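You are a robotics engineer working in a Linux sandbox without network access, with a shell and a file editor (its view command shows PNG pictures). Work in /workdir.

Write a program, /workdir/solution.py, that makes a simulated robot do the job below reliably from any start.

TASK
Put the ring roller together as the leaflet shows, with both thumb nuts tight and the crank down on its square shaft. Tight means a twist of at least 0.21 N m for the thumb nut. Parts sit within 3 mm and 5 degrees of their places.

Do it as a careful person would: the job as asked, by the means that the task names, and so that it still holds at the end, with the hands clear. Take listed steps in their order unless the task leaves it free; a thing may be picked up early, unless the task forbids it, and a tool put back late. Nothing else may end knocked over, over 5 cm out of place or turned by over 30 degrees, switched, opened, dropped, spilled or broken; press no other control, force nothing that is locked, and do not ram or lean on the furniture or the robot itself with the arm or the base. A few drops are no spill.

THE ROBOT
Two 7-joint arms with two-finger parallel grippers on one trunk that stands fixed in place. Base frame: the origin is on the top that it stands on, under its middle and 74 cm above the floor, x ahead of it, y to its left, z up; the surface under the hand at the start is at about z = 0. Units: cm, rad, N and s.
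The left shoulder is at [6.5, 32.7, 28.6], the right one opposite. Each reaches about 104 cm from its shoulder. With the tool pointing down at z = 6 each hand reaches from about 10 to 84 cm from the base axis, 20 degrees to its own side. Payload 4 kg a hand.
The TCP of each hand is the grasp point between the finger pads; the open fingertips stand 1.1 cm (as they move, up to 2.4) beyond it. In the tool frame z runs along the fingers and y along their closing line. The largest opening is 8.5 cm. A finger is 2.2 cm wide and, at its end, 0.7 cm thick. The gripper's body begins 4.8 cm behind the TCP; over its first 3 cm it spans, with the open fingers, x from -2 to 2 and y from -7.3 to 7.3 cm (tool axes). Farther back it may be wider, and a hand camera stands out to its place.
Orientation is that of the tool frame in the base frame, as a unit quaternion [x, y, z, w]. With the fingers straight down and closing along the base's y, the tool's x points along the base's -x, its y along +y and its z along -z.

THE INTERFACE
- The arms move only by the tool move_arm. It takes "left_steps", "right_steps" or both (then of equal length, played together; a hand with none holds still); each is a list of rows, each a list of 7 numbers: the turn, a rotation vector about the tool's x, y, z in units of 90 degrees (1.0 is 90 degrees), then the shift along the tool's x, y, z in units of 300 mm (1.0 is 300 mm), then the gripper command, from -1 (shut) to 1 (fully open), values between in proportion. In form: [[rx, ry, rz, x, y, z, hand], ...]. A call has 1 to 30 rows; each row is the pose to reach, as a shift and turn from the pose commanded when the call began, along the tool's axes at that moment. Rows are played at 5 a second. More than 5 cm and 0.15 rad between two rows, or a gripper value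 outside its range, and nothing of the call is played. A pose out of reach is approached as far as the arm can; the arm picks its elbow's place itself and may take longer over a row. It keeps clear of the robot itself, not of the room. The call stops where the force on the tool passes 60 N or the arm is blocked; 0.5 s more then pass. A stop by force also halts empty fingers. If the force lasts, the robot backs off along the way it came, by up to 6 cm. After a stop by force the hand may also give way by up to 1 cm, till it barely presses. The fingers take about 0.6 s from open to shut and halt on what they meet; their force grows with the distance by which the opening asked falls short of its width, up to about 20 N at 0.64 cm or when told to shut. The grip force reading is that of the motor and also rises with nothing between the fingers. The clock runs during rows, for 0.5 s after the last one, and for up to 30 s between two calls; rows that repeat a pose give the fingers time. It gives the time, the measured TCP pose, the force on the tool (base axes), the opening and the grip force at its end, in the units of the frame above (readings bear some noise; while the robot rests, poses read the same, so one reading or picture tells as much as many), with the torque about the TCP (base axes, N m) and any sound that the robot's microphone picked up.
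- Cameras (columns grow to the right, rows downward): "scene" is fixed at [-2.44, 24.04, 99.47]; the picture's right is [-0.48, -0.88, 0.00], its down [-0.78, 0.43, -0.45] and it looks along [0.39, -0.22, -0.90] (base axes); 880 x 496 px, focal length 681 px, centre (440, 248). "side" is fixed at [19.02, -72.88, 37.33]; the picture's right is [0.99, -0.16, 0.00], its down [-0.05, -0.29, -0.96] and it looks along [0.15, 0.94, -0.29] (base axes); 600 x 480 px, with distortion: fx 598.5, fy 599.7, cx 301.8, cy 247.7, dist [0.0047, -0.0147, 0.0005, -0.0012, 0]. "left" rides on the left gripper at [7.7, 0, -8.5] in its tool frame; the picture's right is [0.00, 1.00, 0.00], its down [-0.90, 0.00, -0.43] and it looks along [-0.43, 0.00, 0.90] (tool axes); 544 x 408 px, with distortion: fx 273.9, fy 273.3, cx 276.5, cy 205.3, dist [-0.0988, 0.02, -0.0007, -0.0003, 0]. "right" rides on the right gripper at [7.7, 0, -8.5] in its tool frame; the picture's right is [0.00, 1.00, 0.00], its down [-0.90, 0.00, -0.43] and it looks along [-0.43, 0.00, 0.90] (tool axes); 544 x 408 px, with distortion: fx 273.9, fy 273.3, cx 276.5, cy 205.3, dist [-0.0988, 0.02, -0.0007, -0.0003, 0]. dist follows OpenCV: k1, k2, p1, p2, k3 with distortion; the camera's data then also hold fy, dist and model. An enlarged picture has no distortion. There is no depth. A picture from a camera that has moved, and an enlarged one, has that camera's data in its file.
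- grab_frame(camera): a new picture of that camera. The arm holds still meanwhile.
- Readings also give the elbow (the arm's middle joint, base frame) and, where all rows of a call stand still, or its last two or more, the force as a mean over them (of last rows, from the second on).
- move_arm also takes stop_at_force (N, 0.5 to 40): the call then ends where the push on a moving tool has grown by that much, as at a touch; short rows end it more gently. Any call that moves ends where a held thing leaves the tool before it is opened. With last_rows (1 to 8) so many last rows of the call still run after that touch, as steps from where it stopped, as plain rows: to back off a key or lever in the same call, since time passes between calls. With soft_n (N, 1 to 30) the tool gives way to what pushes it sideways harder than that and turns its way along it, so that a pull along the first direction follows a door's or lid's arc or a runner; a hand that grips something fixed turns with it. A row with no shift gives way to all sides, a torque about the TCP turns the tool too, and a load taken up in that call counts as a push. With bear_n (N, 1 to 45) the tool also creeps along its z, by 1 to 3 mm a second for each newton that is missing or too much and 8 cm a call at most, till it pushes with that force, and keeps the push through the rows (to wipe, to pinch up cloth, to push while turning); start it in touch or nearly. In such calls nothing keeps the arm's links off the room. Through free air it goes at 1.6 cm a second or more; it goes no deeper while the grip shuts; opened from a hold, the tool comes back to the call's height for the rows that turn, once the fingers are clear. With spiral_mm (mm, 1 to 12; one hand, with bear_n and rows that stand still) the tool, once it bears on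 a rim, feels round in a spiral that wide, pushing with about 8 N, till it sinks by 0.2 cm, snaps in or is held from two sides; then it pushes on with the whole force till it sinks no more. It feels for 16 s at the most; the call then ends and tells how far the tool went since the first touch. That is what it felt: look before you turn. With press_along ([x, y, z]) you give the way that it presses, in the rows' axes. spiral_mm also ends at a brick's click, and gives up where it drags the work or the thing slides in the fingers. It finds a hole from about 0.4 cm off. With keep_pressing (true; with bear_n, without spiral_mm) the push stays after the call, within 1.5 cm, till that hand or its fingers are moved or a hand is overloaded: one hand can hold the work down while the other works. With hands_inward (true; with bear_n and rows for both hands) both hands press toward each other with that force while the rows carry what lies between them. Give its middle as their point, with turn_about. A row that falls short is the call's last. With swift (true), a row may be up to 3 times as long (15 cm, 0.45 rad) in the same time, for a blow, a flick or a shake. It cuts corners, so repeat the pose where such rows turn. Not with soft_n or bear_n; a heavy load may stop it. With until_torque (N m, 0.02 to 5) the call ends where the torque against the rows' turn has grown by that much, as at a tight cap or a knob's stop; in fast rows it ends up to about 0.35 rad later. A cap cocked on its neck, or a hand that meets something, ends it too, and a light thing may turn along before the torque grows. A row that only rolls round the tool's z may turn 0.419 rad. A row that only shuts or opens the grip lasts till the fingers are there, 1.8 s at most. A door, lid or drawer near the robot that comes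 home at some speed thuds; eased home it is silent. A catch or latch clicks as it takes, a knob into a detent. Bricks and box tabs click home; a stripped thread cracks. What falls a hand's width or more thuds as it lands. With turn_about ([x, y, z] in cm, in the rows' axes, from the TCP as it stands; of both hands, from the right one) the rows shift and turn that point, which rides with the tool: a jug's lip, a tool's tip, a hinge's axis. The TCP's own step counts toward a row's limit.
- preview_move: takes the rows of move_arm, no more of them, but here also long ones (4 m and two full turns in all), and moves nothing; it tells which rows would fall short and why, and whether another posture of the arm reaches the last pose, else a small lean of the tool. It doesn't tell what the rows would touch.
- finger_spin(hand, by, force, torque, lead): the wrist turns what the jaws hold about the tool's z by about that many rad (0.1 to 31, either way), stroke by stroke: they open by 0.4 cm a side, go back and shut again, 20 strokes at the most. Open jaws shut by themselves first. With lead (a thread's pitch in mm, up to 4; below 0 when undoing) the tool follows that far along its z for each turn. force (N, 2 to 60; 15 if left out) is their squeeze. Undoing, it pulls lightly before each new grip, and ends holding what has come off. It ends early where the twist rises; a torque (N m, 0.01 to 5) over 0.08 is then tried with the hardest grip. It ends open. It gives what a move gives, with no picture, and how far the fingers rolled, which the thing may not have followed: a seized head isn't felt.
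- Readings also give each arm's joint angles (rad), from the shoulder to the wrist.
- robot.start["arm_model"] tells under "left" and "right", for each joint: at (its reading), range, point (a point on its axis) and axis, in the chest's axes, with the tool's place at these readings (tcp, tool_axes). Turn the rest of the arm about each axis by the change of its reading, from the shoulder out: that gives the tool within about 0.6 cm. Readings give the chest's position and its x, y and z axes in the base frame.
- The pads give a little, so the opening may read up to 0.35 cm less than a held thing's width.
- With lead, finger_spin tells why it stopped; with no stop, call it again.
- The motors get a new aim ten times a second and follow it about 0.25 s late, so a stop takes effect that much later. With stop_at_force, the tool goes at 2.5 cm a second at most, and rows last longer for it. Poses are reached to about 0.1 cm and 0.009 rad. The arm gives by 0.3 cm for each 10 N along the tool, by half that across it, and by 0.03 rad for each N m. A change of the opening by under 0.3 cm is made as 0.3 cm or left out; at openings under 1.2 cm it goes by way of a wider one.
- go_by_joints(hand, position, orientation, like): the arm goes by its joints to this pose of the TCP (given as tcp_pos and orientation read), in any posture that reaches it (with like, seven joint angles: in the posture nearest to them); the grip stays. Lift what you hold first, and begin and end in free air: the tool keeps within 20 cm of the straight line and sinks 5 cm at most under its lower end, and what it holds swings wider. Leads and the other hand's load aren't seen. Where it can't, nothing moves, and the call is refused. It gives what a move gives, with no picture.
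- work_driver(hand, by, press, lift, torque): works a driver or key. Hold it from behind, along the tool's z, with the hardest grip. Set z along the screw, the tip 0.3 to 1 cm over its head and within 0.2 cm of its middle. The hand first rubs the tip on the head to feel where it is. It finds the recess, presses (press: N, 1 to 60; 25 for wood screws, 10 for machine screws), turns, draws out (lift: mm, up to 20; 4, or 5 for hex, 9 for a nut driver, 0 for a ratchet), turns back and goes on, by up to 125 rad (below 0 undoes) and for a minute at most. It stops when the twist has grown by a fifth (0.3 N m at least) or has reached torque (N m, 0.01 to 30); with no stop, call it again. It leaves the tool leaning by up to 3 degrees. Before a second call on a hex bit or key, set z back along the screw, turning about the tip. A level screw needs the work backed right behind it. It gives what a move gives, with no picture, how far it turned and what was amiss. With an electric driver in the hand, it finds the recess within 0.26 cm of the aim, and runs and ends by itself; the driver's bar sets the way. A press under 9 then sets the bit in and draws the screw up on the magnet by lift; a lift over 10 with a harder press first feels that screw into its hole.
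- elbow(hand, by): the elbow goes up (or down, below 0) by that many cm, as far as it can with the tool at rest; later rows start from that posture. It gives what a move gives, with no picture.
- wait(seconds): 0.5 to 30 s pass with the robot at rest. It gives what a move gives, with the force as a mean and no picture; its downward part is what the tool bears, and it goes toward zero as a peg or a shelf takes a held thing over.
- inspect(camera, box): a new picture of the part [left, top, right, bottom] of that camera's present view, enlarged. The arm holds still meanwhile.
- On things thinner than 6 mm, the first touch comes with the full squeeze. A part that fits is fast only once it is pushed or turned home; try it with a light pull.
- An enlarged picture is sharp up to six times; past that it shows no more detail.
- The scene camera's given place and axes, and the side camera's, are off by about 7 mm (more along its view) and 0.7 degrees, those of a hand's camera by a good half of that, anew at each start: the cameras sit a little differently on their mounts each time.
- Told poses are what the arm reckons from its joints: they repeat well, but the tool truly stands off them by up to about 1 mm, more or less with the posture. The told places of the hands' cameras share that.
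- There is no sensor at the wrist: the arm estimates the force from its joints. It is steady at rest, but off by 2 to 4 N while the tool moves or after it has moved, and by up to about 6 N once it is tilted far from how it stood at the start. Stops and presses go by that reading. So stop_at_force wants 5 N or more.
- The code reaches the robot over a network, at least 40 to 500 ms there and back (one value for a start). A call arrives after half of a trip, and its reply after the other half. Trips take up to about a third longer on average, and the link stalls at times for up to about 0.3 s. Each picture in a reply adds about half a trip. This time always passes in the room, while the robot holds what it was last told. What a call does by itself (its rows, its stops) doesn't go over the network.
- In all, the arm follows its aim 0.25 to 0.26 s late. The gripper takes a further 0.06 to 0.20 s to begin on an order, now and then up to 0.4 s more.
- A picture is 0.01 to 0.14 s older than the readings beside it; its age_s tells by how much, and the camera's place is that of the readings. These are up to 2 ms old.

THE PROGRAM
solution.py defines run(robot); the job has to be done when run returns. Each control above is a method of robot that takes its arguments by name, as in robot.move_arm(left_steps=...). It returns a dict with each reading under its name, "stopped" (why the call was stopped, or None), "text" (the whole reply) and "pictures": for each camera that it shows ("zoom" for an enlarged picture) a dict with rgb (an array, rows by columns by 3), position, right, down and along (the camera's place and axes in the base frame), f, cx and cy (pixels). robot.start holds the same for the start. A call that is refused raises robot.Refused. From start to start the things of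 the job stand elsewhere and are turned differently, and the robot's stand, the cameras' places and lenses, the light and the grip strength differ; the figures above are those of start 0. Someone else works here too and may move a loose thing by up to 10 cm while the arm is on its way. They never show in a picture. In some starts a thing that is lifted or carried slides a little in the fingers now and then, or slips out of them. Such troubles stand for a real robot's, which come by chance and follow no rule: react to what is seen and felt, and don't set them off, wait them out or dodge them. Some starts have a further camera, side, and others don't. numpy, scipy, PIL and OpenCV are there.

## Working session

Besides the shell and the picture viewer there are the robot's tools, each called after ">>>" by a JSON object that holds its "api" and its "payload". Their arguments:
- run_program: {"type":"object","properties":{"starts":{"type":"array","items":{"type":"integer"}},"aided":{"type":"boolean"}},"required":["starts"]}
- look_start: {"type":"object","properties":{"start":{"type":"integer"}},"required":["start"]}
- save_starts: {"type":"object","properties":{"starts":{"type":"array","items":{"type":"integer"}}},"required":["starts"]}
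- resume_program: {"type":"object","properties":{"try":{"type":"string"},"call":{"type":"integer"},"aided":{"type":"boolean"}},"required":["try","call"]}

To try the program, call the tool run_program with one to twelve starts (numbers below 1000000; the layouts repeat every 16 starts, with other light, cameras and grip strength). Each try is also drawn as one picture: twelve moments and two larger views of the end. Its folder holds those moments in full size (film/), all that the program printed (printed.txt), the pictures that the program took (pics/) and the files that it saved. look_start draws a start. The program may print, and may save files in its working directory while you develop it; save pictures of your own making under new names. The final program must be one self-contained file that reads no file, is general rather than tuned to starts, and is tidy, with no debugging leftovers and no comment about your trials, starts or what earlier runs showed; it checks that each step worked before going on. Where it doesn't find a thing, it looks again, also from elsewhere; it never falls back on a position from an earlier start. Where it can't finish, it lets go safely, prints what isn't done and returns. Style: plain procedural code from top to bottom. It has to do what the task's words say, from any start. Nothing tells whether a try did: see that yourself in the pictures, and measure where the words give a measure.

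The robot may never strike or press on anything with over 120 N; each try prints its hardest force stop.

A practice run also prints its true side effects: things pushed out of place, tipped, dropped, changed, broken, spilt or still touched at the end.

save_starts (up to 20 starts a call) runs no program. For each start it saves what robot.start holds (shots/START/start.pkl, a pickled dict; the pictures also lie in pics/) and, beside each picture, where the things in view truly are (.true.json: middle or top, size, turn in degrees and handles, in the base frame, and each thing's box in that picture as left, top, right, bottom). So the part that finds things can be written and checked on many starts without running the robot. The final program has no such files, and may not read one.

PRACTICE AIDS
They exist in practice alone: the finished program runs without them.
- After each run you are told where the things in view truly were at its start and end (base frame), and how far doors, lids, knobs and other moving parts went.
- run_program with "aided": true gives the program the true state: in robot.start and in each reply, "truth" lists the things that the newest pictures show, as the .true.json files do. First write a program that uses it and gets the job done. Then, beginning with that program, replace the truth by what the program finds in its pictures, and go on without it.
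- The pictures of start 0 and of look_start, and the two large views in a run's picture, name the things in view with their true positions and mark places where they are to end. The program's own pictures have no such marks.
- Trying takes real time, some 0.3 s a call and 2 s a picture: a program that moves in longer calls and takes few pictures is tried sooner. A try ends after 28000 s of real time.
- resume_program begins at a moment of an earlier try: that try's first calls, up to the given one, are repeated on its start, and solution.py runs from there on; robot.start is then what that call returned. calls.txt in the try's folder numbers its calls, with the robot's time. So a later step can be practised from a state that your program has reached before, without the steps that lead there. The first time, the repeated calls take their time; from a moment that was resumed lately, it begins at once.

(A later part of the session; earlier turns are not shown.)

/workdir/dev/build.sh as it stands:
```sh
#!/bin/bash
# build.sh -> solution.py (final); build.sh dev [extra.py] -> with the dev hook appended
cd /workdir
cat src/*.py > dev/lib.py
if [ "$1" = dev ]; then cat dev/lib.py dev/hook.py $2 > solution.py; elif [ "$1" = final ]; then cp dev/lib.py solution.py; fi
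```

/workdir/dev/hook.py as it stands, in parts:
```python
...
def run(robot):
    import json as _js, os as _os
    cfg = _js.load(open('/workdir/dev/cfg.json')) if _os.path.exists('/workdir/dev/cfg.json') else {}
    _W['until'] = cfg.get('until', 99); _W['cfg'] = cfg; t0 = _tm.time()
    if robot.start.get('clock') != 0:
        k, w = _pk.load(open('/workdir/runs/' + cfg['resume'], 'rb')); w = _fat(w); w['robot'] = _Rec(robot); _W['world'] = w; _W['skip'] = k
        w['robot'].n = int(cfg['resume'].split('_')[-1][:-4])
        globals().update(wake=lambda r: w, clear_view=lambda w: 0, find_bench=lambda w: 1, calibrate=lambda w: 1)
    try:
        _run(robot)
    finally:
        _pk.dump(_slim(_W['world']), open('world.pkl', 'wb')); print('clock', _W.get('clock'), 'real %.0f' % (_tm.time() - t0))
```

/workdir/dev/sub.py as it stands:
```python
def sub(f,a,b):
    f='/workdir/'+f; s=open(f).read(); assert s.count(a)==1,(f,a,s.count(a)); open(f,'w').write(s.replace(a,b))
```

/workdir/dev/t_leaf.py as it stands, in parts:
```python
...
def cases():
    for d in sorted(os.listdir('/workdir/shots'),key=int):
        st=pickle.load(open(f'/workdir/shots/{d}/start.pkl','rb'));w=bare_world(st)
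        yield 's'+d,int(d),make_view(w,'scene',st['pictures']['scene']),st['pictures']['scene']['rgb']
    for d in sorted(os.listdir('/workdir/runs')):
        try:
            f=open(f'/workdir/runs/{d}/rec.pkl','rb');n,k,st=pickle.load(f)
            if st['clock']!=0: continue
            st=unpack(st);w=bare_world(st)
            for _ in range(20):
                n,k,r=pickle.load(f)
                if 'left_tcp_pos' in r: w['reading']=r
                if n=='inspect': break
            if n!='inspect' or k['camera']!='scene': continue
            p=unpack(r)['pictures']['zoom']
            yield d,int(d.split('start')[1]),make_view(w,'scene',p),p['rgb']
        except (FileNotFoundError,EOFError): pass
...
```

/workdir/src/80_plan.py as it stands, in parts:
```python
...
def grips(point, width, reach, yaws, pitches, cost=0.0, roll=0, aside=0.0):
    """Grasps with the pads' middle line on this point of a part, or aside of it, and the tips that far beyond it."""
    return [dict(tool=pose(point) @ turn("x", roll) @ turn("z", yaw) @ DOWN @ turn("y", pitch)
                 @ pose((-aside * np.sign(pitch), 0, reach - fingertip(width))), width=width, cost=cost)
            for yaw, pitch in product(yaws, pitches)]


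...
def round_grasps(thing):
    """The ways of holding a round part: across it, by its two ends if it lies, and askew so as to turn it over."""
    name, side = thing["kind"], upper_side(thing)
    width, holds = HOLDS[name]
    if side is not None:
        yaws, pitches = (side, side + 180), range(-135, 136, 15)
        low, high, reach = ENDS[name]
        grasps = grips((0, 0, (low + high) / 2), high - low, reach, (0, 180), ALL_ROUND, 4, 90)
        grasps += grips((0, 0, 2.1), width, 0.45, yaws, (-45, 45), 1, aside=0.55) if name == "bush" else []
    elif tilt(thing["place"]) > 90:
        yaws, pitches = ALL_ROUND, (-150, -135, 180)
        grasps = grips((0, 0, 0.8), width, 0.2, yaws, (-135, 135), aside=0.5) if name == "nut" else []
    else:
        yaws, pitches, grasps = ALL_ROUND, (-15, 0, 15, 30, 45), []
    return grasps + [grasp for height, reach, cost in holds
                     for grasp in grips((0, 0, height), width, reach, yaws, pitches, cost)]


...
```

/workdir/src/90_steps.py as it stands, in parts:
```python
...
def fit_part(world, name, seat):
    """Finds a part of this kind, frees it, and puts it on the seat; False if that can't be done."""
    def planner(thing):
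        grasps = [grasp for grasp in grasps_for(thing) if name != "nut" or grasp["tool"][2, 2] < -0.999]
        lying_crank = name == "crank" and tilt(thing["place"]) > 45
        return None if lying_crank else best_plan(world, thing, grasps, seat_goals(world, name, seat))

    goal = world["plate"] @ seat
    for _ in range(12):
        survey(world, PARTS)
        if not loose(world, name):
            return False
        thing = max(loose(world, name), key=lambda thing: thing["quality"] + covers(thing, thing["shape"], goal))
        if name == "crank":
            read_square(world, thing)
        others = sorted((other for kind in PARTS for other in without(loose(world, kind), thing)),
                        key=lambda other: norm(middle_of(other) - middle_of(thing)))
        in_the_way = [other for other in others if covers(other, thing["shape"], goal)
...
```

View /workdir/v/a.png

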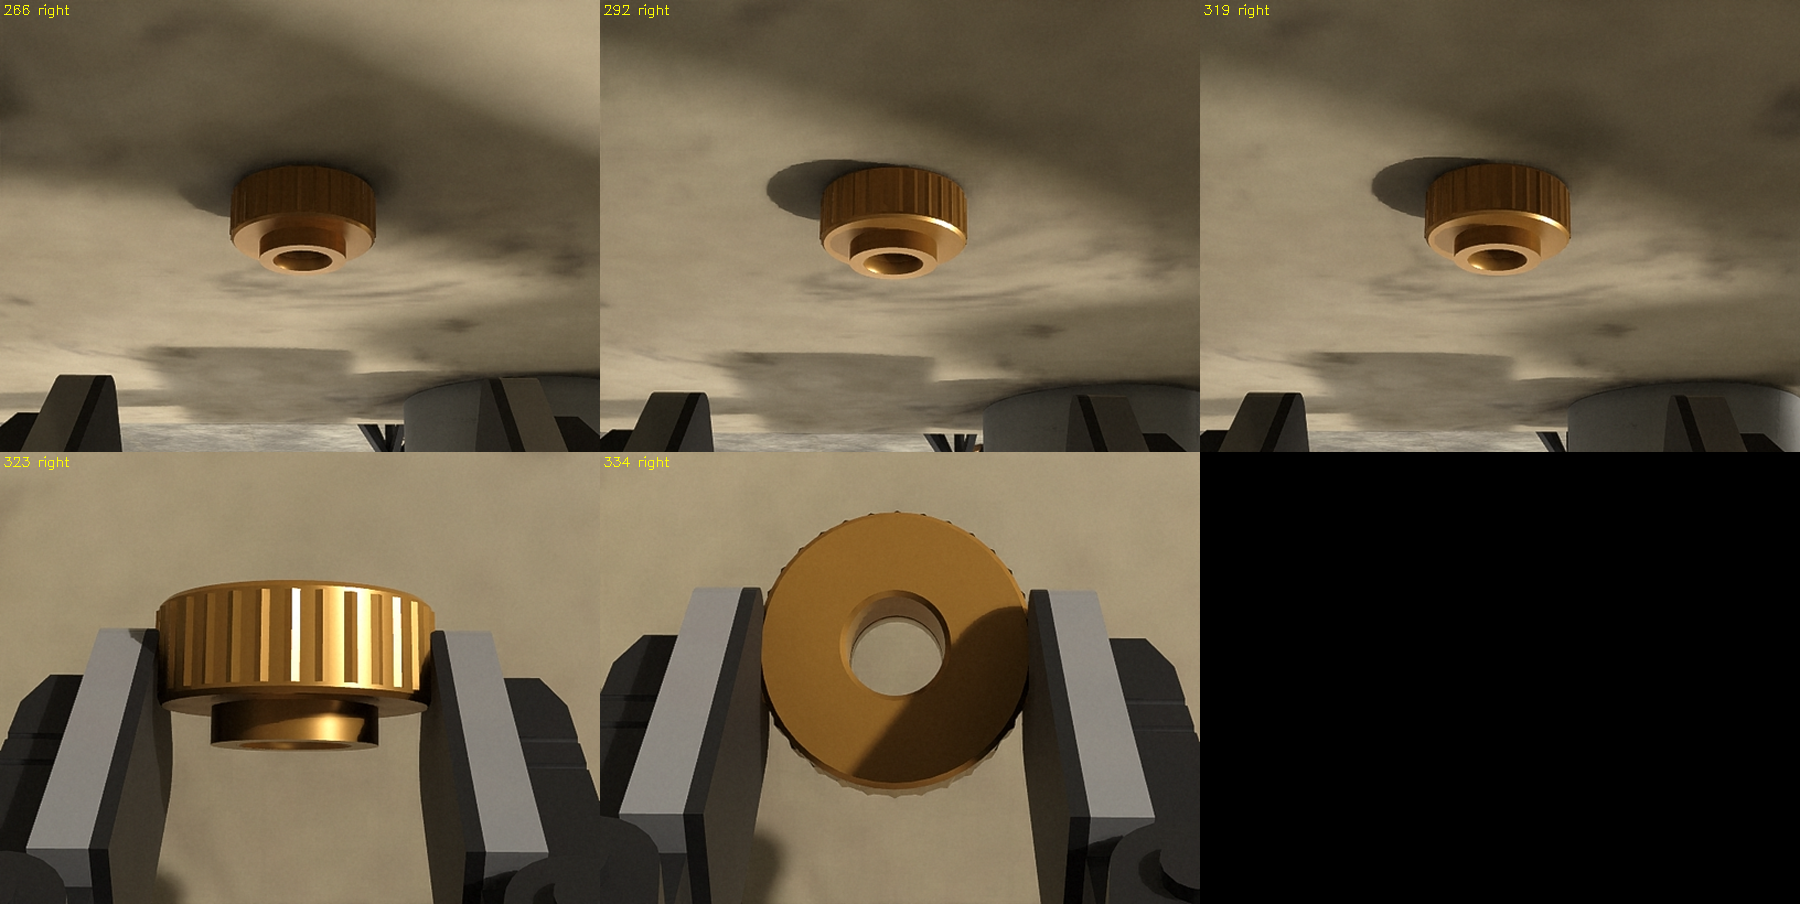

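```bash
cd /workdir && python - <<'E'
import sys;sys.path.insert(0,'dev')
from sub import sub
sub('src/80_plan.py','grips((0, 0, 0.8), width, 0.2, yaws, (-135, 135), aside=0.5)','grips((0, 0, 0.8), width, 0.38, yaws, (-135, 135), aside=0.6)')
sub('src/90_steps.py','    for _ in range(12):\n        survey','    for _ in range(20):\n        survey')
E
dev/build.sh lib; cd dev; (timeout 500 python t_logic.py 0 1 2 3 4 5 6 7 > /tmp/l1.txt 2>&1 &) ; timeout 500 python t_logic.py 8 9 10 11 12 13 14 15 > /tmp/l2.txt 2>&1; sleep 20; cat /tmp/l1.txt /tmp/l2.txt | sed -e 's/ t[0-9]*\/[0-9]* o[0-9.]*//g' | cut -c1-330
```

```text
0 cpu 10 rows 698 bush/l c3.7 | bush/l c3.1 | roller/r c0.2 | roller/r c0.3 | drive[18 -2]/l c32.4 ASIDE[ 24 -16] t90 | drive[ 28 -14]/l c8.7 yaw-150 | bridge/l c1.4 | nut/l c2.9 | nut/r c0.8 | crank[ 42 -18]/r c9.0 w2.3 yaw-60 | crank/r c0.7 w1.8 yaw-90 | turn True []
1 cpu 4 rows 521 bush/r c2.9 | bush/r c1.6 | roller/r c0.1 | roller/r c0.9 | drive/l c0.5 yaw0 | bridge/l c0.3 | nut/l c0.3 | nut/l c1.3 | crank/l c4.3 w1.8 yaw-90 | turn True []
2 cpu 6 rows 532 bush/r c4.2 | bush/r c3.2 | roller/r c2.1 | roller/l c0.7 | drive/l c2.0 yaw0 | bridge/l c0.2 | nut/l c0.2 | nut/l c1.0 | crank/r c2.2 w1.8 yaw-90 | turn True []
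3 cpu 7 rows 724 bush/r c3.9 | bush/l c2.2 | roller/l c0.7 | roller/r c0.9 | drive/r c0.9 yaw-90 | bridge/l c1.0 | nut/l c1.6 | nut/r c1.1 | crank/l c2.7 w1.8 yaw-90 | turn True []
4 cpu 8 rows 531 bush/r c2.7 | bush/r c3.0 | roller/r c0.1 | roller/r c1.0 | drive/l c0.5 yaw180 | bridge/l c0.5 | nut/l c1.4 | nut/l c2.1 | crank/l c2.6 w1.8 yaw-90 | turn True []
5 cpu 10 rows 630 bush/r c2.2 | bush/r c2.1 | roller[11 45]/r c6.8 | roller/r c1.8 | drive/r c0.8 yaw180 | bridge/r c2.6 | nut[28 51]/l c5.4 | nut[27 42]/l c4.7 ASIDE[20  4] t0 | nut/r c1.2 | crank[35 23]/l c9.1 w2.3 yaw-90 | turn True []
6 cpu 15 rows 762 bush/r c0.8 | bush/r c0.8 | roller/r c2.4 | roller/r c0.3 | drive/l c0.7 yaw-90 | bridge/l c0.6 | nut[33 36]/l c4.5 | nut/r c3.1 ASIDE[38 28] t0 | nut/r c1.0 | crank[ 42 -11]/l c21.9 w0.8 ASIDE[ 16 -21] t91 | crank[ 20 -16]/l c11.6 w2.3 ASIDE[ 17 -11] t14 | crank/l c2.7 w1.8 yaw-90 | turn True []
7 cpu 6 rows 732 bush/l c2.2 | bush/l c3.9 | roller/l c0.9 | roller/l c1.3 | drive[ 28 -42]/r c9.2 yaw135 | bridge/l c0.7 | nut/r c0.8 | nut/r c0.9 | crank/l c1.2 w1.8 yaw-135 | crank/r c1.6 w1.8 yaw-90 | turn True []
8 cpu 6 rows 688 bush/r c1.1 | bush/l c3.8 | roller/r c0.1 | roller/l c0.5 | drive/r c0.6 yaw0 | bridge/l c0.2 | nut/l c1.5 | nut/r c2.7 | crank[39 -6]/r c8.6 w2.3 yaw-90 | turn True []
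9 cpu 6 rows 604 bush/l c3.8 | bush/l c3.7 | roller/r c2.2 | roller/l c2.4 | drive/l c1.2 yaw0 | bridge/r c0.6 | nut/r c0.8 | nut[31 43]/l c4.6 | crank/l c2.2 w1.8 yaw-90 | turn True []
10 cpu 8 rows 616 bush/r c1.0 | bush/r c2.9 | roller/r c0.4 | roller/r c0.9 | drive/l c0.5 yaw180 | bridge/l c0.2 | nut/l c1.2 | nut/r c3.0 ASIDE[14 14] t0 | nut/r c0.9 | crank/r c2.1 w1.8 yaw-90 | turn True []
11 cpu 7 rows 740 bush[12 26]/r c4.7 | bush/r c2.2 | roller[ 9 48]/r c5.4 | roller/l c2.3 | drive/r c0.6 yaw0 | bridge/r c1.1 | nut[24 63]/l c4.8 ASIDE[44 16] t0 | nut/r c2.2 | nut/r c0.1 | crank/l c3.9 w1.8 yaw-90 | turn True []
12 cpu 10 rows 670 bush/r c0.9 | bush/r c1.5 | roller/r c0.2 | roller/r c1.3 | drive/r c2.1 yaw0 | crank[ 17 -20]/l c5.6 w1.8 ASIDE[29 25] t14 | bridge/l c0.2 | nut/r c0.1 | nut/r c3.8 ASIDE[14 14] t0 | nut/r c0.2 | crank/r c1.4 w1.8 yaw-90 | turn True []
13 cpu 16 rows 800 bush/l c2.2 | bush/l c3.6 | roller/l c1.4 | roller/r c1.0 | drive/l c0.5 yaw-90 | bridge/l c0.4 | nut/r c1.9 | nut/r c1.1 | crank[ 42 -15]/r c23.4 w0.8 ASIDE[37 12] t91 | crank[38 18]/l c11.9 w2.3 ASIDE[33 21] t14 | crank/r c1.4 w1.8 yaw-90 | turn True []
14 cpu 10 rows 725 bush[ 38 -53]/l c7.8 | bush/l c0.9 | roller/l c4.0 | roller/r c3.4 | drive/l c2.1 yaw180 | bridge/l c0.9 | nut[ 13 -56]/r c4.5 ASIDE[ 30 -24] t0 | nut/r c3.3 ASIDE[ 34 -20] t0 | nut/l c0.8 | nut/l c0.8 | crank[ 50 -26]/r c7.0 w1.8 yaw-90 | turn True []
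15 cpu 9 rows 756 bush/r c3.3 | bush/r c2.2 | roller/l c2.2 | roller/l c2.2 | drive[ 31 -30]/r c7.9 yaw150 | crank/r c2.0 w1.8 ASIDE[ 8 14] t14 | bridge/l c1.6 | nut[26 50]/l c6.3 | nut/l c0.9 | crank/r c1.5 w1.8 yaw-120 | crank/r c0.5 w1.8 yaw-90 | turn True []
```

```bash
cd /workdir && python - <<'E'
import sys;sys.path.insert(0,'dev')
from tools import *
from sub import sub
sub('dev/hook.py',"        w['robot'].n = int(","        if 'left_tcp_pos' in robot.start: w['reading'] = robot.start\n        w['robot'].n = int(")
k,w=pickle.load(open('runs/022_start107/w_215.pkl','rb'))
w['things']=[t for t in w['things'] if t['kind']!='nut' or t['seated']];w['parked']=dict(left=True,right=False);w['grip']['right']=1.0
pickle.dump((k,w),open('runs/022_start107/w_229.pkl','wb'))
k,w=pickle.load(open('runs/022_start104/w_207.pkl','rb'))
print(w['parked'],w['grip'])
pickle.dump((k,w),open('runs/022_start104/w_225.pkl','wb'))
E
echo '{"resume":"022_start104/w_225.pkl","quick":1}' > dev/cfg.json; dev/build.sh dev; sed -n 224,226p runs/022_start104/calls.txt
```

```text
{'left': True, 'right': False} {'left': -0.009411764705882342, 'right': 0.27294117647058824}
224 479.3 s move_arm
225 480.2 s move_arm
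226 481.3 s move_arm
```

>>> {"api": "resume_program", "payload": {"try": "022_start104", "call": 225, "aided": false}}

```text
start 104: the program ran to its end; ended at 551 s after 37 calls; force stops 0; side effects: none; picture: runs/026_start104/film.png
truly, at the start (base frame, cm): bronze bush middle [34.1, 28.8, 1.8], turned 80.0 degrees; grooved roller middle [17.8, 12.7, 1.5], turned 74.0 degrees; bronze bush middle [31.2, 39.1, 1.8], turned -43.0 degrees; grooved roller middle [48.3, 46.6, 1.5], turned -175.0 degrees; knurled drive roller middle [47.2, -33.6, 4.5], turned -25.0 degrees; bridge plate middle [28.5, -14.4, 0.5], turned -105.0 degrees; crank middle [38.7, -6.3, 2.9], turned -133.0 degrees; thumb nut middle [40.2, 19.4, 0.8], turned -25.0 degrees; thumb nut middle [17.0, 36.3, 0.8], turned -106.0 degrees; leaflet middle [60.2, 1.1, 13.3], turned -99.0 degrees; crank rest middle [40.5, -17.5, 1.8], turned -90.0 degrees; rolled steel ring middle [63.9, 52.9, 2.4], turned -79.0 degrees; rolled steel ring middle [64.0, 53.0, 0.8], turned -90.0 degrees; roller rest middle [27.5, -29.0, 1.1], turned -90.0 degrees
truly, at the end (base frame, cm): bronze bush middle [28.2, 10.5, 3.8], turned 81.0 degrees; grooved roller middle [28.2, 1.4, 3.8], turned 60.0 degrees; bronze bush middle [28.2, 1.5, 3.8], turned -147.0 degrees; grooved roller middle [28.1, 10.4, 3.8], turned 171.0 degrees; knurled drive roller middle [34.6, 6.0, 5.0], turned 0.0 degrees; bridge plate middle [31.5, 6.0, 6.0], turned -90.0 degrees; crank middle [34.7, 0.8, 10.3], turned -90.0 degrees; thumb nut middle [28.2, 1.5, 8.1], turned -66.0 degrees; thumb nut middle [28.2, 10.5, 7.2], turned 21.0 degrees
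step 7 nut call 225 clock None
step 8 crank call 242 clock 504.1
The ring roller is put together.
clock 550.6 real 183
```

```bash
cd /workdir && dev/lg 026_start104 'STEP 7' 'STEP 8' 230 | grep -v survey | sed -e 's/ w [0-9.]* F / F /; s/hand out of reach, approached as far as the arm can//' | head -24; echo '{"resume":"022_start104/w_207.pkl","quick":1,"until":8}' > dev/cfg.json
```

```text
[   0.0] === STEP 7 nut after call 225
[   0.0]   <best_plan> nut right c1.6 open5.0 w3.0 g[0.   0.   2.55] tilt 0/0 goal[28.2   1.43  6.5 ] t0 h45
[   0.0]   <best_plan> nut right c1.6 open5.0 w3.0 g[0.   0.   2.55] tilt 0/0 goal[28.2   1.43  6.5 ] t0 h45
[ 485.5] #226 mv right 22  p [39.99, 18.82, 13.94] F [0.5, 2.0, -1.1] Mz -0.07 q [ 1.5  1.2  1.5  1.1 -1.2  1.6 -0.4]  
[ 486.8] #227 mv right 3  p [40.31, 19.4, 9.65] F [0.9, -0.1, -1.4] Mz 0.0 q [ 1.5  1.3  1.4  1.1 -1.2  1.6 -0.1]  
[ 486.8]   <best_plan> nut right c1.0 open5.0 w3.0 g[0.   0.   2.55] tilt 0/0 goal[28.2   1.43  6.5 ] t0 h30
[ 490.9] #229 mv right 2 {'saf': 12} p [40.19, 19.35, 2.48] F [-1.1, 1.0, 0.1] Mz -0.09 q [ 1.5  1.3  1.3  1.1 -1.3  1.5 -0.1]  
[ 492.1] #230 mv right 1  p [40.19, 19.35, 2.5] F [-1.5, 2.5, -0.8] Mz -0.09 q [ 1.5  1.3  1.3  1.1 -1.3  1.5 -0.1]  
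[ 492.1]   <close_on> True
[ 492.1]   <pick> True
[ 492.1]   <offset> (array([21.64, -6.49,  0.07]), array([12.1 , 17.94]), 'h 0.4')
[ 495.0] #231 mv right 7  p [28.33, 1.48, 11.95] F [-0.3, 0.7, 2.0] Mz -0.1 q [ 1.8  0.9  1.4  1.9 -1.   1.3  0.8]  
[ 495.0]   <measure_held> True change in tool frame [ 0.11  0.27  0.    0.01  0.08 -0.08] [0.85 0.84 0.84]
[ 495.0]   <plate_shift> [ 0.   -0.    0.01  0.05  0.06  0.  ]
[ 497.3] #234 mv right 1 {'saf': 10} p [28.15, 1.51, 10.34] F [-0.1, 2.2, -1.4] Mz -0.18 q [ 1.8  1.   1.4  2.  -1.   1.2  0.8]  
[ 498.2] #235 mv right 1 {'saf': 10} p [28.19, 1.56, 9.81] F [1.0, -0.4, -1.3] Mz -0.23 q [ 1.8  1.   1.4  1.9 -1.   1.2  0.8]  
[ 499.1] #236 mv right 1  p [28.19, 1.56, 9.81] F [1.3, -0.8, -2.0] Mz -0.21 q [ 1.8  1.   1.4  1.9 -1.   1.2  0.8]  
[ 499.1]   <measure_held> True change in tool frame [ 0.06  0.05  0.   -0.02 -0.02 -0.06] [0.83 0.83 0.83]
[ 499.1]   <offset> (array([0.02, 0.9 , 0.41]), array([-0.02,  0.01]), 'h -0.0')
[ 499.1]   <lower_onto_seat> True
[ 501.4] #238 mv right 3  p [28.19, 1.59, 9.77] F [-0.8, -0.5, -1.3] Mz 0.02 q [ 1.8  1.2  1.6  1.9 -1.2  1.4 -0.3]  
[ 502.6] #239 mv right 1  p [28.19, 1.59, 9.78] F [-1.1, 0.4, -1.1] Mz 0.05 q [ 1.8  1.2  1.6  1.9 -1.2  1.4 -0.3]  
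[ 504.1] #240 mv right 3  p [28.22, 1.62, 16.81] F [1.1, 3.2, 0.6] Mz -0.04 q [ 1.9  1.   1.7  1.9 -1.   1.5 -0.4]  
[ 504.1]   <plate_shift> [-0.   -0.    0.01  0.07  0.02  0.  ]
```

>>> {"api": "resume_program", "payload": {"try": "022_start104", "call": 207, "aided": false}}

```text
start 104: the program ran to its end; ended at 492 s after 18 calls; force stops 0; side effects: none; picture: runs/027_start104/film.png
truly, at the start (base frame, cm): bronze bush middle [34.1, 28.8, 1.8], turned 80.0 degrees; grooved roller middle [17.8, 12.7, 1.5], turned 74.0 degrees; bronze bush middle [31.2, 39.1, 1.8], turned -43.0 degrees; grooved roller middle [48.3, 46.6, 1.5], turned -175.0 degrees; knurled drive roller middle [47.2, -33.6, 4.5], turned -25.0 degrees; bridge plate middle [28.5, -14.4, 0.5], turned -105.0 degrees; crank middle [38.7, -6.3, 2.9], turned -133.0 degrees; thumb nut middle [40.2, 19.4, 0.8], turned -25.0 degrees; thumb nut middle [17.0, 36.3, 0.8], turned -106.0 degrees; leaflet middle [60.2, 1.1, 13.3], turned -99.0 degrees; crank rest middle [40.5, -17.5, 1.8], turned -90.0 degrees; rolled steel ring middle [63.9, 52.9, 2.4], turned -79.0 degrees; rolled steel ring middle [64.0, 53.0, 0.8], turned -90.0 degrees; roller rest middle [27.5, -29.0, 1.1], turned -90.0 degrees
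truly, at the end (base frame, cm): bronze bush middle [28.2, 10.5, 3.8], turned 81.0 degrees; grooved roller middle [28.2, 1.4, 3.8], turned 60.0 degrees; bronze bush middle [28.2, 1.5, 3.8], turned -147.0 degrees; grooved roller middle [28.1, 10.4, 3.8], turned 171.0 degrees; knurled drive roller middle [34.6, 6.0, 5.0], turned 0.0 degrees; bridge plate middle [31.5, 6.0, 6.0], turned -90.0 degrees; crank middle [38.7, -6.3, 2.9], turned -133.0 degrees; thumb nut middle [28.2, 1.5, 8.1], turned -95.0 degrees; thumb nut middle [28.2, 10.5, 7.2], turned 21.0 degrees
step 7 nut call 207 clock None
Not done: fit a crank, turn the crank as shown
clock 492.4 real 80
```

```bash
cd /workdir && dev/lg 027_start104 'STEP 7' 'STEP 8' 230 | grep -v survey | sed -e 's/ w [0-9.]* F / F /; s/hand out of reach, approached as far as the arm can//' | grep '#' | head -4; echo '{"resume":"022_start107/w_229.pkl","quick":1,"until":8}' > dev/cfg.json
```

```text
[ 465.5] #208 mv right 19  p [40.27, 19.42, 9.67] F [0.5, 1.5, 1.2] Mz -0.11 q [ 1.   0.9  0.   1.1 -0.   1.1 -0.7]  
[ 469.8] #210 mv right 2 {'saf': 12} p [40.2, 19.39, 2.47] F [0.6, 2.0, -0.1] Mz 0.01 q [ 1.   1.   0.   1.1 -0.   1.  -0.7]  
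[ 471.4] #211 mv right 1  p [40.21, 19.39, 2.49] F [0.3, 2.2, 0.3] Mz 0.02 q [ 1.   1.   0.   1.1 -0.   1.  -0.7]  
[ 474.2] #212 mv right 7  p [28.37, 1.44, 11.97] F [0.6, 1.5, -1.6] Mz -0.03 q [ 1.   0.5 -0.   1.9  0.   0.8 -0.7]  
```

>>> {"api": "resume_program", "payload": {"try": "022_start107", "call": 229, "aided": false}}

```text
start 107: the program ran to its end; ended at 896 s after 189 calls; force stops 0; side effects: none; picture: runs/028_start107/film.png
truly, at the start (base frame, cm): bronze bush middle [11.6, 26.4, 1.8], turned 102.0 degrees; grooved roller middle [9.4, 48.1, 1.5], turned 73.0 degrees; bronze bush middle [44.9, 20.3, 1.8], turned -54.0 degrees; grooved roller middle [32.2, 50.9, 1.5], turned 17.0 degrees; knurled drive roller middle [31.1, 7.0, 4.5], turned 18.0 degrees; bridge plate middle [16.0, 5.3, 0.5], turned 67.0 degrees; crank middle [44.5, 3.2, 3.6], turned 59.0 degrees; thumb nut middle [23.7, 63.5, 0.8], turned -105.0 degrees; thumb nut middle [46.1, 25.8, 0.8], turned -101.0 degrees; crank rest middle [42.5, 0.7, 1.8], turned -85.0 degrees; leaflet middle [64.4, 28.6, 13.3], turned -87.0 degrees; roller rest middle [27.5, -9.0, 1.1], turned -90.0 degrees
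truly, at the end (base frame, cm): bronze bush middle [28.2, 30.5, 3.8], turned 110.0 degrees; grooved roller middle [28.1, 21.5, 3.8], turned 74.0 degrees; bronze bush middle [28.2, 21.5, 3.8], turned -16.0 degrees; grooved roller middle [28.2, 30.5, 3.8], turned -13.0 degrees; knurled drive roller middle [34.6, 26.0, 5.0], turned 0.0 degrees; bridge plate middle [31.6, 26.0, 6.0], turned -90.0 degrees; crank middle [44.5, 3.2, 3.6], turned 59.0 degrees; thumb nut middle [28.2, 30.5, 7.2], turned -93.0 degrees; thumb nut middle [44.0, 16.0, 0.8], turned -18.0 degrees
step 7 nut call 232 clock 506.8
Not done: fit a nut, fit a crank, turn the crank as shown
clock 895.7 real 840
```

```bash
cd /workdir && dev/lg 028_start107 'STEP 7' 'STEP 8' 170 | grep -v -E 'finger_spin|mv (left|right) (1|10) |survey' | sed -e 's/ Mz.*q \[[^]]*\]//' | grep -v -E '^\[[ 0-9.]*\] #[0-9]* mv [a-z]* [0-9]*  p [^S]*$' | head -120
```

```text
[ 506.8] === STEP 7 nut after call 232
[ 506.8]   <best_plan> nut left c3.6 open5.0 w3.0 g[0.   0.   2.55] tilt 0/0 goal[28.16 21.47  6.5 ] t0 h-15
[ 506.8]   <best_plan> nut left c3.6 open5.0 w3.0 g[0.   0.   2.55] tilt 0/0 goal[28.16 21.47  6.5 ] t0 h-15
[ 513.2]   <best_plan> None
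[ 513.2]   <pick> False
[ 513.2]   <best_plan> None
[ 513.2]   <best_plan> nut left c49.9 open5.0 w3.0 g[ 0. -0. -1.] tilt 0/0 goal[44.  16.   1.5] t180 h1
[ 513.2]   <best_plan> nut left c49.9 open5.0 w3.0 g[ 0. -0. -1.] tilt 0/0 goal[44.  16.   1.5] t180 h1
[ 518.6]   <best_plan> nut left c49.9 open5.0 w3.0 g[ 0. -0. -1.] tilt 0/0 goal[44.  16.   1.5] t180 h-31
[ 525.3] #237 mv left 2 {'saf': 12} p [48.84, 28.5, 2.49] w 5.0 F [-0.1, 0.1, 1.3]  
[ 527.4]   <close_on> True
[ 527.4]   <pick> True
[ 527.4]   <best_plan> nut left c48.9 open8.5 w3.0 g[ 0. -0. -1.] tilt 0/0 goal[44.  16.   1.5] t180 h-1
[ 529.7]   <measure_held> True change in tool frame [-0.01 -0.15  0.01  0.03 -0.11 -0.09] [0.83 0.83 0.83]
[ 536.6]   <set_down> None
[ 536.6]   <set_aside> True
[ 536.6]   <best_plan> None
[ 536.6]   <best_plan> nut left c49.3 open5.0 w3.0 g[ 0. -0. -1.] tilt 0/0 goal[44.  16.   1.5] t180 h-4
[ 536.6]   <best_plan> nut left c49.3 open5.0 w3.0 g[ 0. -0. -1.] tilt 0/0 goal[44.  16.   1.5] t180 h-4
[ 542.0]   <best_plan> nut left c49.3 open5.0 w3.0 g[ 0. -0. -1.] tilt 0/0 goal[44.  16.   1.5] t180 h-3
[ 547.6] #248 mv left 2 {'saf': 12} p [43.89, 16.03, 2.51] w 5.0 F [-1.4, -0.3, 0.3]  
[ 549.0]   <close_on> True
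[ 549.0]   <pick> True
[ 549.0]   <best_plan> nut left c48.3 open8.5 w3.0 g[ 0. -0. -1.] tilt 0/0 goal[44.   16.    1.51] t180 h-4
[ 550.9]   <measure_held> True change in tool frame [-0.09  0.15  0.01  0.06 -0.12  0.03] [0.83 0.83 0.83]
[ 557.8]   <set_down> None
[ 557.8]   <set_aside> True
[ 557.8]   <best_plan> None
[ 557.8]   <best_plan> nut left c49.3 open5.0 w3.0 g[ 0. -0. -1.] tilt 0/0 goal[44.  16.   1.5] t180 h-2
[ 557.8]   <best_plan> nut left c49.3 open5.0 w3.0 g[ 0. -0. -1.] tilt 0/0 goal[44.  16.   1.5] t180 h-2
[ 563.6]   <best_plan> nut left c49.3 open5.0 w3.0 g[ 0. -0. -1.] tilt 0/0 goal[44.  16.   1.5] t180 h-0
[ 569.0] #259 mv left 2 {'saf': 12} p [43.95, 15.94, 2.44] w 5.04 F [-1.6, -0.1, 1.8]  
[ 570.6]   <close_on> True
[ 570.6]   <pick> True
[ 570.6]   <best_plan> nut left c48.4 open8.5 w3.0 g[ 0. -0. -1.] tilt 0/0 goal[44.   16.    1.51] t180 h-0
[ 572.4] #261 mv left 3  p [44.11, 16.1, 5.6] w 0.0 F [-1.7, -0.9, 2.3] STOP3 the held thing left the tool; the commanded p
[ 576.5]   <set_down> None
[ 576.5]   <set_aside> True
[ 581.1]   <search> ['nut[43.89 16.03  0.75] t0 h-0 q0.74 s1.00']
[ 581.1]   <best_plan> nut right c1.9 open5.0 w3.0 g[0.   0.   2.55] tilt 0/0 goal[28.16 21.47  6.5 ] t0 h30
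[ 581.1]   <best_plan> nut right c1.9 open5.0 w3.0 g[0.   0.   2.55] tilt 0/0 goal[28.16 21.47  6.5 ] t0 h30
[ 591.0]   <best_plan> None
[ 591.0]   <pick> False
[ 591.0]   <best_plan> None
[ 591.0]   <best_plan> nut right c49.3 open5.0 w3.0 g[-0. -0. -1.] tilt 0/0 goal[44.  16.   1.5] t180 h3
[ 591.0]   <best_plan> nut right c49.3 open5.0 w3.0 g[-0. -0. -1.] tilt 0/0 goal[44.  16.   1.5] t180 h3
[ 595.7]   <best_plan> nut right c49.3 open5.0 w3.0 g[-0. -0. -1.] tilt 0/0 goal[44.  16.   1.5] t180 h5
[ 602.1] #273 mv right 2 {'saf': 12} p [43.75, 16.13, 2.55] w 5.0 F [2.1, 0.6, 0.5]  
[ 604.1]   <close_on> True
[ 604.1]   <pick> True
[ 604.1]   <best_plan> nut right c48.2 open8.5 w3.0 g[-0. -0. -1.] tilt 0/0 goal[44.  16.   1.5] t180 h5
[ 606.1] #275 mv right 3  p [44.06, 16.07, 5.71] w 0.0 F [-1.2, -0.6, 0.3] STOP3 the held thing left the tool; the commande
[ 610.4]   <set_down> None
[ 610.4]   <set_aside> True
[ 615.9]   <search> ['nut[43.4  15.18  0.75] t0 h0 q0.74 s1.00']
[ 615.9]   <best_plan> nut right c1.9 open5.0 w3.0 g[ 0.   -0.    2.55] tilt 0/0 goal[28.16 21.47  6.5 ] t0 h30
[ 615.9]   <best_plan> nut right c1.9 open5.0 w3.0 g[ 0.   -0.    2.55] tilt 0/0 goal[28.16 21.47  6.5 ] t0 h30
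[ 624.1]   <best_plan> None
[ 624.1]   <pick> False
[ 624.1]   <best_plan> None
[ 624.1]   <best_plan> nut right c49.3 open5.0 w3.0 g[ 0.  0. -1.] tilt 0/0 goal[44.  16.   1.5] t180 h1
[ 624.1]   <best_plan> nut right c49.3 open5.0 w3.0 g[ 0.  0. -1.] tilt 0/0 goal[44.  16.   1.5] t180 h1
[ 629.0]   <best_plan> nut right c49.3 open5.0 w3.0 g[ 0.  0. -1.] tilt 0/0 goal[44.  16.   1.5] t180 h2
[ 634.5] #286 mv right 2 {'saf': 12} p [43.33, 15.24, 2.43] w 5.0 F [-0.7, 1.0, 1.0]  
[ 636.7]   <close_on> True
[ 636.7]   <pick> True
[ 636.7]   <best_plan> nut right c48.3 open8.5 w3.0 g[ 0.  0. -1.] tilt 0/0 goal[44.   16.    1.51] t180 h2
[ 638.6] #288 mv right 3  p [44.03, 16.15, 5.7] w 0.0 F [-0.1, -1.7, -0.2] STOP3 the held thing left the tool; the command
[ 642.9]   <set_down> None
[ 642.9]   <set_aside> True
[ 648.8]   <search> ['nut[43.35 15.27  0.75] t0 h0 q0.76 s1.00']
[ 648.8]   <best_plan> nut right c1.9 open5.0 w3.0 g[ 0.   -0.    2.55] tilt 0/0 goal[28.16 21.47  6.5 ] t0 h30
[ 648.8]   <best_plan> nut right c1.9 open5.0 w3.0 g[ 0.   -0.    2.55] tilt 0/0 goal[28.16 21.47  6.5 ] t0 h30
[ 657.0]   <best_plan> None
[ 657.0]   <pick> False
[ 657.0]   <best_plan> None
[ 657.0]   <best_plan> nut right c49.3 open5.0 w3.0 g[ 0.  0. -1.] tilt 0/0 goal[44.  16.   1.5] t180 h2
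[ 657.0]   <best_plan> nut right c49.3 open5.0 w3.0 g[ 0.  0. -1.] tilt 0/0 goal[44.  16.   1.5] t180 h2
[ 661.5]   <best_plan> nut right c49.3 open5.0 w3.0 g[ 0.  0. -1.] tilt 0/0 goal[44.  16.   1.5] t180 h4
[ 667.1] #299 mv right 2 {'saf': 12} p [43.27, 15.33, 2.46] w 5.0 F [0.4, 0.1, 2.0]  
[ 669.0]   <close_on> True
[ 669.0]   <pick> True
[ 669.0]   <best_plan> nut right c48.3 open8.5 w3.0 g[ 0.  0. -1.] tilt 0/0 goal[44.   16.01  1.51] t180 h3
[ 671.0]   <measure_held> True change in tool frame [ 0.1  -0.09  0.    0.05  0.05 -0.1 ] [0.77 0.77 0.77]
[ 678.7]   <set_down> None
[ 678.7]   <set_aside> True
[ 678.7]   <best_plan> None
[ 678.7]   <best_plan> nut right c49.3 open5.0 w3.0 g[ 0.  0. -1.] tilt 0/0 goal[44.  16.   1.5] t180 h4
[ 678.7]   <best_plan> nut right c49.3 open5.0 w3.0 g[ 0.  0. -1.] tilt 0/0 goal[44.  16.   1.5] t180 h4
[ 683.6]   <best_plan> nut right c49.3 open5.0 w3.0 g[ 0.  0. -1.] tilt 0/0 goal[44.  16.   1.5] t180 h5
[ 689.4] #310 mv right 2 {'saf': 12} p [43.99, 16.1, 2.44] w 4.96 F [0.3, -0.1, 1.2]  
[ 691.0]   <close_on> True
[ 691.0]   <pick> True
[ 691.0]   <best_plan> nut right c48.2 open8.5 w3.0 g[ 0.  0. -1.] tilt 0/0 goal[44.  16.   1.5] t180 h5
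[ 693.0]   <measure_held> True change in tool frame [-0.    0.11 -0.01  0.02 -0.02 -0.14] [0.77 0.77 0.77]
[ 700.0]   <set_down> None
[ 700.0]   <set_aside> True
[ 700.0]   <best_plan> None
[ 700.0]   <best_plan> nut right c49.3 open5.0 w3.0 g[ 0.  0. -1.] tilt 0/0 goal[44.  16.   1.5] t180 h5
[ 700.0]   <best_plan> nut right c49.3 open5.0 w3.0 g[ 0.  0. -1.] tilt 0/0 goal[44.  16.   1.5] t180 h5
[ 704.1]   <best_plan> nut right c49.3 open5.0 w3.0 g[ 0.  0. -1.] tilt 0/0 goal[44.  16.   1.5] t180 h6
[ 709.6] #321 mv right 2 {'saf': 12} p [43.99, 16.13, 2.5] w 5.0 F [-0.6, -0.9, 1.2]  
[ 711.2]   <close_on> True
[ 711.2]   <pick> True
[ 711.2]   <best_plan> nut right c48.2 open8.5 w3.0 g[ 0.  0. -1.] tilt 0/0 goal[44.  16.   1.5] t180 h6
[ 713.1]   <measure_held> True change in tool frame [-0.11  0.32 -0.06 -0.01  0.17  0.25] [0.69 0.76 0.76]
[ 719.9]   <set_down> None
[ 719.9]   <set_aside> True
[ 719.9]   <best_plan> None
[ 719.9]   <best_plan> nut right c49.3 open5.0 w3.0 g[ 0.  0. -1.] tilt 0/0 goal[44.  16.   1.5] t180 h8
[ 719.9]   <best_plan> nut right c49.3 open5.0 w3.0 g[ 0.  0. -1.] tilt 0/0 goal[44.  16.   1.5] t180 h8
[ 724.0]   <best_plan> nut right c49.3 open5.0 w3.0 g[ 0.  0. -1.] tilt 0/0 goal[44.  16.   1.5] t180 h9
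[ 729.4] #332 mv right 2 {'saf': 12} p [44.02, 15.96, 2.52] w 4.96 F [0.5, -0.6, 0.0]  
[ 731.3]   <close_on> True
[ 731.3]   <pick> True
[ 731.3]   <best_plan> nut right c48.2 open8.5 w3.0 g[ 0.  0. -1.] tilt 0/0 goal[44.  16.   1.5] t180 h9
[ 733.2]   <measure_held> True change in tool frame [-0.12  0.36 -0.02 -0.08  0.18  0.28] [0.59 0.77 0.77]
[ 740.2]   <set_down> None
[ 740.2]   <set_aside> True
[ 740.2]   <best_plan> None
```

```bash
cd /workdir && python - <<'E'
import sys;sys.path.insert(0,'dev')
from sub import sub
sub('src/80_plan.py','grips((0, 0, 0.8), width, 0.38, yaws, (-135, 135), aside=0.6)','grips((0, 0, 0.8), width, 0.38, yaws, (-135, 135), aside=0.7)')
E
dev/build.sh dev; grep -c 'held thing left' runs/028_start107/log.txt; grep -c '<close_on> cpu [0-9.]* True' runs/028_start107/log.txt; cat dev/t_drop.py | head -50
```

```text
3
16
"""offline: a part lies dropped at a random place; can the planner get it seated?"""
import sys;ARG=sys.argv[1:];sys.argv[1:]=['99'];src=open('/workdir/dev/t_logic.py').read();exec(src[:src.index('for s in map')])
import multiprocessing as mp
def one(seed):
    global out
    rng=np.random.default_rng(seed);s=int(rng.integers(16));w=fat(W[s]);w['robot']=Fake(w);w['undone']=[];out=[]
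    k=int(rng.choice([0,1,0,1,2,3,4,6,7,6,7,8]));name,seat=STEPS[k]
    for n,st in STEPS[:k]:
        t=loose(w,n)[0];t.update(place=w['plate']@st,seated=True)
    t=loose(w,name)[0]
    for o in loose(w,name)[1:]: o['quality']=.6
    t['quality']=.9;others=without(w['things'],t);stances=KINDS[name]['stances'];j=int(rng.integers(1,len(stances)))
    if name=='bush' and j==2 or name=='drive' and j==2: j=1
    H,=height_map(others,[.1],feet(w));p0=middle_of(t)[:2];P=w['plate'][:2,3]
    for _ in range(999):
        xy=p0+(P-p0)*rng.random()+rng.normal(size=2)*7;pl=pose((*xy,0))@turn('z',rng.random()*360)@stances[j][0]
        on=np.abs(carried(inv(w['plate']),(*xy,0))[:2]/(6,10)).max()<1;pl=raised(pl,2*on)
        if sunk(H,pl,t['shape']['marks'][:,:3])<.01 and 2<xy[0]<55: break
    t['place']=pl;t0=time.process_time();ok=lib.fit_part(w,name,seat)
    return ok,name,j,'%d L%d %s st%d at %s rel%s cpu %.0f: %s %s'%(seed,s,name,j,xy.round(),(xy-P).round(),time.process_time()-t0,' | '.join(out)[:330],w['robot'].bad[:1])
if __name__=='__main__':
    res=mp.Pool(2).map(one,range(int(ARG[0]),int(ARG[1])),1);cnt={}
    for ok,n,j,l in res:
        cnt.setdefault((n,j),[]).append(ok)
        if not ok or l.count('|')>=4 or 'LIMIT' in l: print('OK ' if ok else 'BAD',l)
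    print({k:'%d/%d'%(sum(v),len(v)) for k,v in sorted(cnt.items())})
```

>>> {"api": "resume_program", "payload": {"try": "022_start107", "call": 229, "aided": false}}

```text
start 107: the program ran to its end; ended at 921 s after 215 calls; force stops 0; side effects: none; picture: runs/029_start107/film.png
truly, at the start (base frame, cm): bronze bush middle [11.6, 26.4, 1.8], turned 102.0 degrees; grooved roller middle [9.4, 48.1, 1.5], turned 73.0 degrees; bronze bush middle [44.9, 20.3, 1.8], turned -54.0 degrees; grooved roller middle [32.2, 50.9, 1.5], turned 17.0 degrees; knurled drive roller middle [31.1, 7.0, 4.5], turned 18.0 degrees; bridge plate middle [16.0, 5.3, 0.5], turned 67.0 degrees; crank middle [44.5, 3.2, 3.6], turned 59.0 degrees; thumb nut middle [23.7, 63.5, 0.8], turned -105.0 degrees; thumb nut middle [46.1, 25.8, 0.8], turned -101.0 degrees; crank rest middle [42.5, 0.7, 1.8], turned -85.0 degrees; leaflet middle [64.4, 28.6, 13.3], turned -87.0 degrees; roller rest middle [27.5, -9.0, 1.1], turned -90.0 degrees
truly, at the end (base frame, cm): 
step 7 nut call 232 clock 506.8
Not done: fit a nut, fit a crank, turn the crank as shown
clock 920.4 real 872
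```

```bash
cd /workdir && dev/lg 029_start107 'STEP 7' 'STEP 8' 170 | grep -v -E 'finger_spin|mv (left|right) (1|10) |survey|pick> True|set_down|set_aside> True' | sed -e 's/ Mz.*q \[[^]]*\]//' | grep -v -E '^\[[ 0-9.]*\] #[0-9]* mv [a-z]* [0-9]*  p [^S]*$' | awk '{k=substr($0,10)} k!=p{print} {p=k}' | head -70
```

```text
[ 506.8] === STEP 7 nut after call 232
[ 506.8]   <best_plan> nut left c3.6 open5.0 w3.0 g[0.   0.   2.55] tilt 0/0 goal[28.16 21.47  6.5 ] t0 h-15
[ 513.2]   <best_plan> None
[ 513.2]   <pick> False
[ 513.2]   <best_plan> None
[ 513.2]   <best_plan> nut left c49.9 open5.0 w3.0 g[ 0. -0. -1.] tilt 0/0 goal[44.  16.   1.5] t180 h-3
[ 520.0]   <best_plan> nut left c49.9 open5.0 w3.0 g[ 0. -0. -1.] tilt 0/0 goal[44.  16.   1.5] t180 h-33
[ 526.8] #237 mv left 2 {'saf': 12} p [48.84, 28.56, 2.51] w 5.0 F [-1.5, 0.0, 0.1]  
[ 528.4]   <close_on> True
[ 528.4]   <best_plan> nut left c48.9 open8.5 w3.0 g[ 0. -0. -1.] tilt 0/0 goal[44.  16.   1.5] t180 h-33
[ 530.9]   <measure_held> True change in tool frame [-0.12 -0.08  0.   -0.08 -0.06 -0.08] [0.89 0.89 0.89]
[ 538.5]   <best_plan> None
[ 538.5]   <best_plan> nut left c49.3 open5.0 w3.0 g[ 0. -0. -1.] tilt 0/0 goal[44.  16.   1.5] t180 h-33
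[ 542.5]   <best_plan> nut left c49.3 open5.0 w3.0 g[ 0. -0. -1.] tilt 0/0 goal[44.  16.   1.5] t180 h-31
[ 548.9] #248 mv left 2 {'saf': 12} p [43.95, 16.0, 2.5] w 5.04 F [-1.9, 0.3, 0.2]  
[ 550.4]   <close_on> True
[ 550.4]   <best_plan> nut left c48.3 open8.5 w3.0 g[ 0. -0. -1.] tilt 0/0 goal[44.  16.   1.5] t180 h-32
[ 552.9]   <measure_held> True change in tool frame [-0.06  0.09  0.01  0.05 -0.05 -0.07] [0.89 0.89 0.89]
[ 560.9]   <best_plan> None
[ 560.9]   <best_plan> nut left c49.3 open5.0 w3.0 g[ 0. -0. -1.] tilt 0/0 goal[44.  16.   1.5] t180 h-32
[ 570.8] #259 mv left 2 {'saf': 12} p [43.9, 15.98, 2.45] w 5.04 F [-1.0, -0.3, 1.8]  
[ 572.5]   <close_on> True
[ 572.5]   <best_plan> nut left c48.3 open8.5 w3.0 g[ 0. -0. -1.] tilt 0/0 goal[44.  16.   1.5] t180 h-31
[ 574.3]   <measure_held> True change in tool frame [-0.06  0.19  0.    0.04 -0.02 -0.08] [0.88 0.88 0.88]
[ 581.6]   <best_plan> None
[ 581.6]   <best_plan> nut left c49.3 open5.0 w3.0 g[ 0. -0. -1.] tilt 0/0 goal[44.  16.   1.5] t180 h-31
[ 585.7]   <best_plan> nut left c49.3 open5.0 w3.0 g[ 0. -0. -1.] tilt 0/0 goal[44.  16.   1.5] t180 h-29
[ 591.1] #270 mv left 2 {'saf': 12} p [43.97, 16.04, 2.43] w 5.0 F [-0.8, -0.9, 1.4]  
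[ 592.7]   <close_on> True
[ 592.7]   <best_plan> nut left c48.3 open8.5 w3.0 g[ 0. -0. -1.] tilt 0/0 goal[44.   16.    1.51] t180 h-29
[ 594.6]   <measure_held> True change in tool frame [-0.1   0.01  0.01  0.06 -0.06 -0.06] [0.88 0.88 0.88]
[ 601.5]   <best_plan> None
[ 601.5]   <best_plan> nut left c49.3 open5.0 w3.0 g[ 0. -0. -1.] tilt 0/0 goal[44.  16.   1.5] t180 h-28
[ 611.5] #281 mv left 2 {'saf': 12} p [44.05, 15.95, 2.52] w 5.0 F [-1.3, 0.8, 1.8]  
[ 613.0]   <close_on> True
[ 613.0]   <best_plan> nut left c48.3 open8.5 w3.0 g[ 0. -0. -1.] tilt 0/0 goal[44.   16.    1.51] t180 h-28
[ 615.0]   <measure_held> True change in tool frame [-0.13 -0.06  0.01  0.03 -0.08 -0.01] [0.88 0.89 0.89]
[ 622.0]   <best_plan> None
[ 622.0]   <best_plan> nut left c49.3 open5.0 w3.0 g[ 0. -0. -1.] tilt 0/0 goal[44.  16.   1.5] t180 h-28
[ 626.3]   <best_plan> nut left c49.3 open5.0 w3.0 g[ 0. -0. -1.] tilt 0/0 goal[44.  16.   1.5] t180 h-26
[ 631.9] #292 mv left 2 {'saf': 12} p [43.9, 16.03, 2.49] w 5.0 F [-2.7, -0.5, 1.9]  
[ 633.6]   <close_on> True
[ 633.6]   <best_plan> nut left c48.3 open8.5 w3.0 g[ 0. -0. -1.] tilt 0/0 goal[44.  16.   1.5] t180 h-26
[ 635.5]   <measure_held> True change in tool frame [-0.2   0.02  0.    0.08 -0.05 -0.04] [0.89 0.89 0.89]
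[ 642.5]   <best_plan> None
[ 642.5]   <best_plan> nut left c49.3 open5.0 w3.0 g[ 0. -0. -1.] tilt 0/0 goal[44.  16.   1.5] t180 h-27
[ 646.7]   <best_plan> nut left c49.3 open5.0 w3.0 g[ 0. -0. -1.] tilt 0/0 goal[44.  16.   1.5] t180 h-25
[ 652.3] #303 mv left 2 {'saf': 12} p [43.96, 16.05, 2.44] w 4.96 F [-2.1, -0.7, 1.2]  
[ 653.9]   <close_on> True
[ 653.9]   <best_plan> nut left c48.4 open8.5 w3.0 g[ 0. -0. -1.] tilt 0/0 goal[44.   16.    1.51] t180 h-26
[ 655.8]   <measure_held> True change in tool frame [ 0.16  0.04 -0.   -0.01 -0.03 -0.07] [0.88 0.88 0.88]
[ 662.7]   <best_plan> None
[ 662.7]   <best_plan> nut left c49.3 open5.0 w3.0 g[ 0. -0. -1.] tilt 0/0 goal[44.  16.   1.5] t180 h-25
[ 668.1]   <best_plan> nut left c49.3 open5.0 w3.0 g[ 0. -0. -1.] tilt 0/0 goal[44.  16.   1.5] t180 h-22
[ 673.5] #314 mv left 3 {'saf': 12} p [43.98, 16.05, 2.45] w 4.96 F [0.2, 0.2, 2.4]  
[ 675.1]   <close_on> True
[ 675.1]   <best_plan> nut left c48.4 open8.5 w3.0 g[ 0. -0. -1.] tilt 0/0 goal[44.   16.    1.51] t180 h-22
[ 677.0]   <measure_held> True change in tool frame [ 0.1   0.13 -0.   -0.01 -0.07 -0.04] [0.88 0.88 0.88]
[ 683.9]   <best_plan> None
[ 683.9]   <best_plan> nut left c49.3 open5.0 w3.0 g[ 0. -0. -1.] tilt 0/0 goal[44.  16.   1.5] t180 h-22
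[ 688.0]   <best_plan> nut left c49.3 open5.0 w3.0 g[ 0. -0. -1.] tilt 0/0 goal[44.  16.   1.5] t180 h-21
[ 693.5] #325 mv left 2 {'saf': 12} p [43.91, 15.98, 2.48] w 5.0 F [-0.1, -0.9, 0.9]  
[ 695.0]   <close_on> True
[ 695.0]   <best_plan> nut left c48.3 open8.5 w3.0 g[ 0. -0. -1.] tilt 0/0 goal[44.  16.   1.5] t180 h-21
[ 696.9]   <measure_held> True change in tool frame [-0.03  0.09  0.    0.06 -0.09 -0.09] [0.88 0.89 0.89]
[ 704.3]   <best_plan> None
[ 704.3]   <best_plan> nut left c49.3 open5.0 w3.0 g[ 0. -0. -1.] tilt 0/0 goal[44.  16.   1.5] t180 h-17
[ 710.1]   <best_plan> nut left c49.3 open5.0 w3.0 g[ 0. -0. -1.] tilt 0/0 goal[44.  16.   1.5] t180 h-18
[ 715.6] #336 mv left 2 {'saf': 12} p [43.8, 15.97, 2.49] w 4.96 F [-1.1, -0.2, 0.6]  
[ 717.6]   <close_on> True
```

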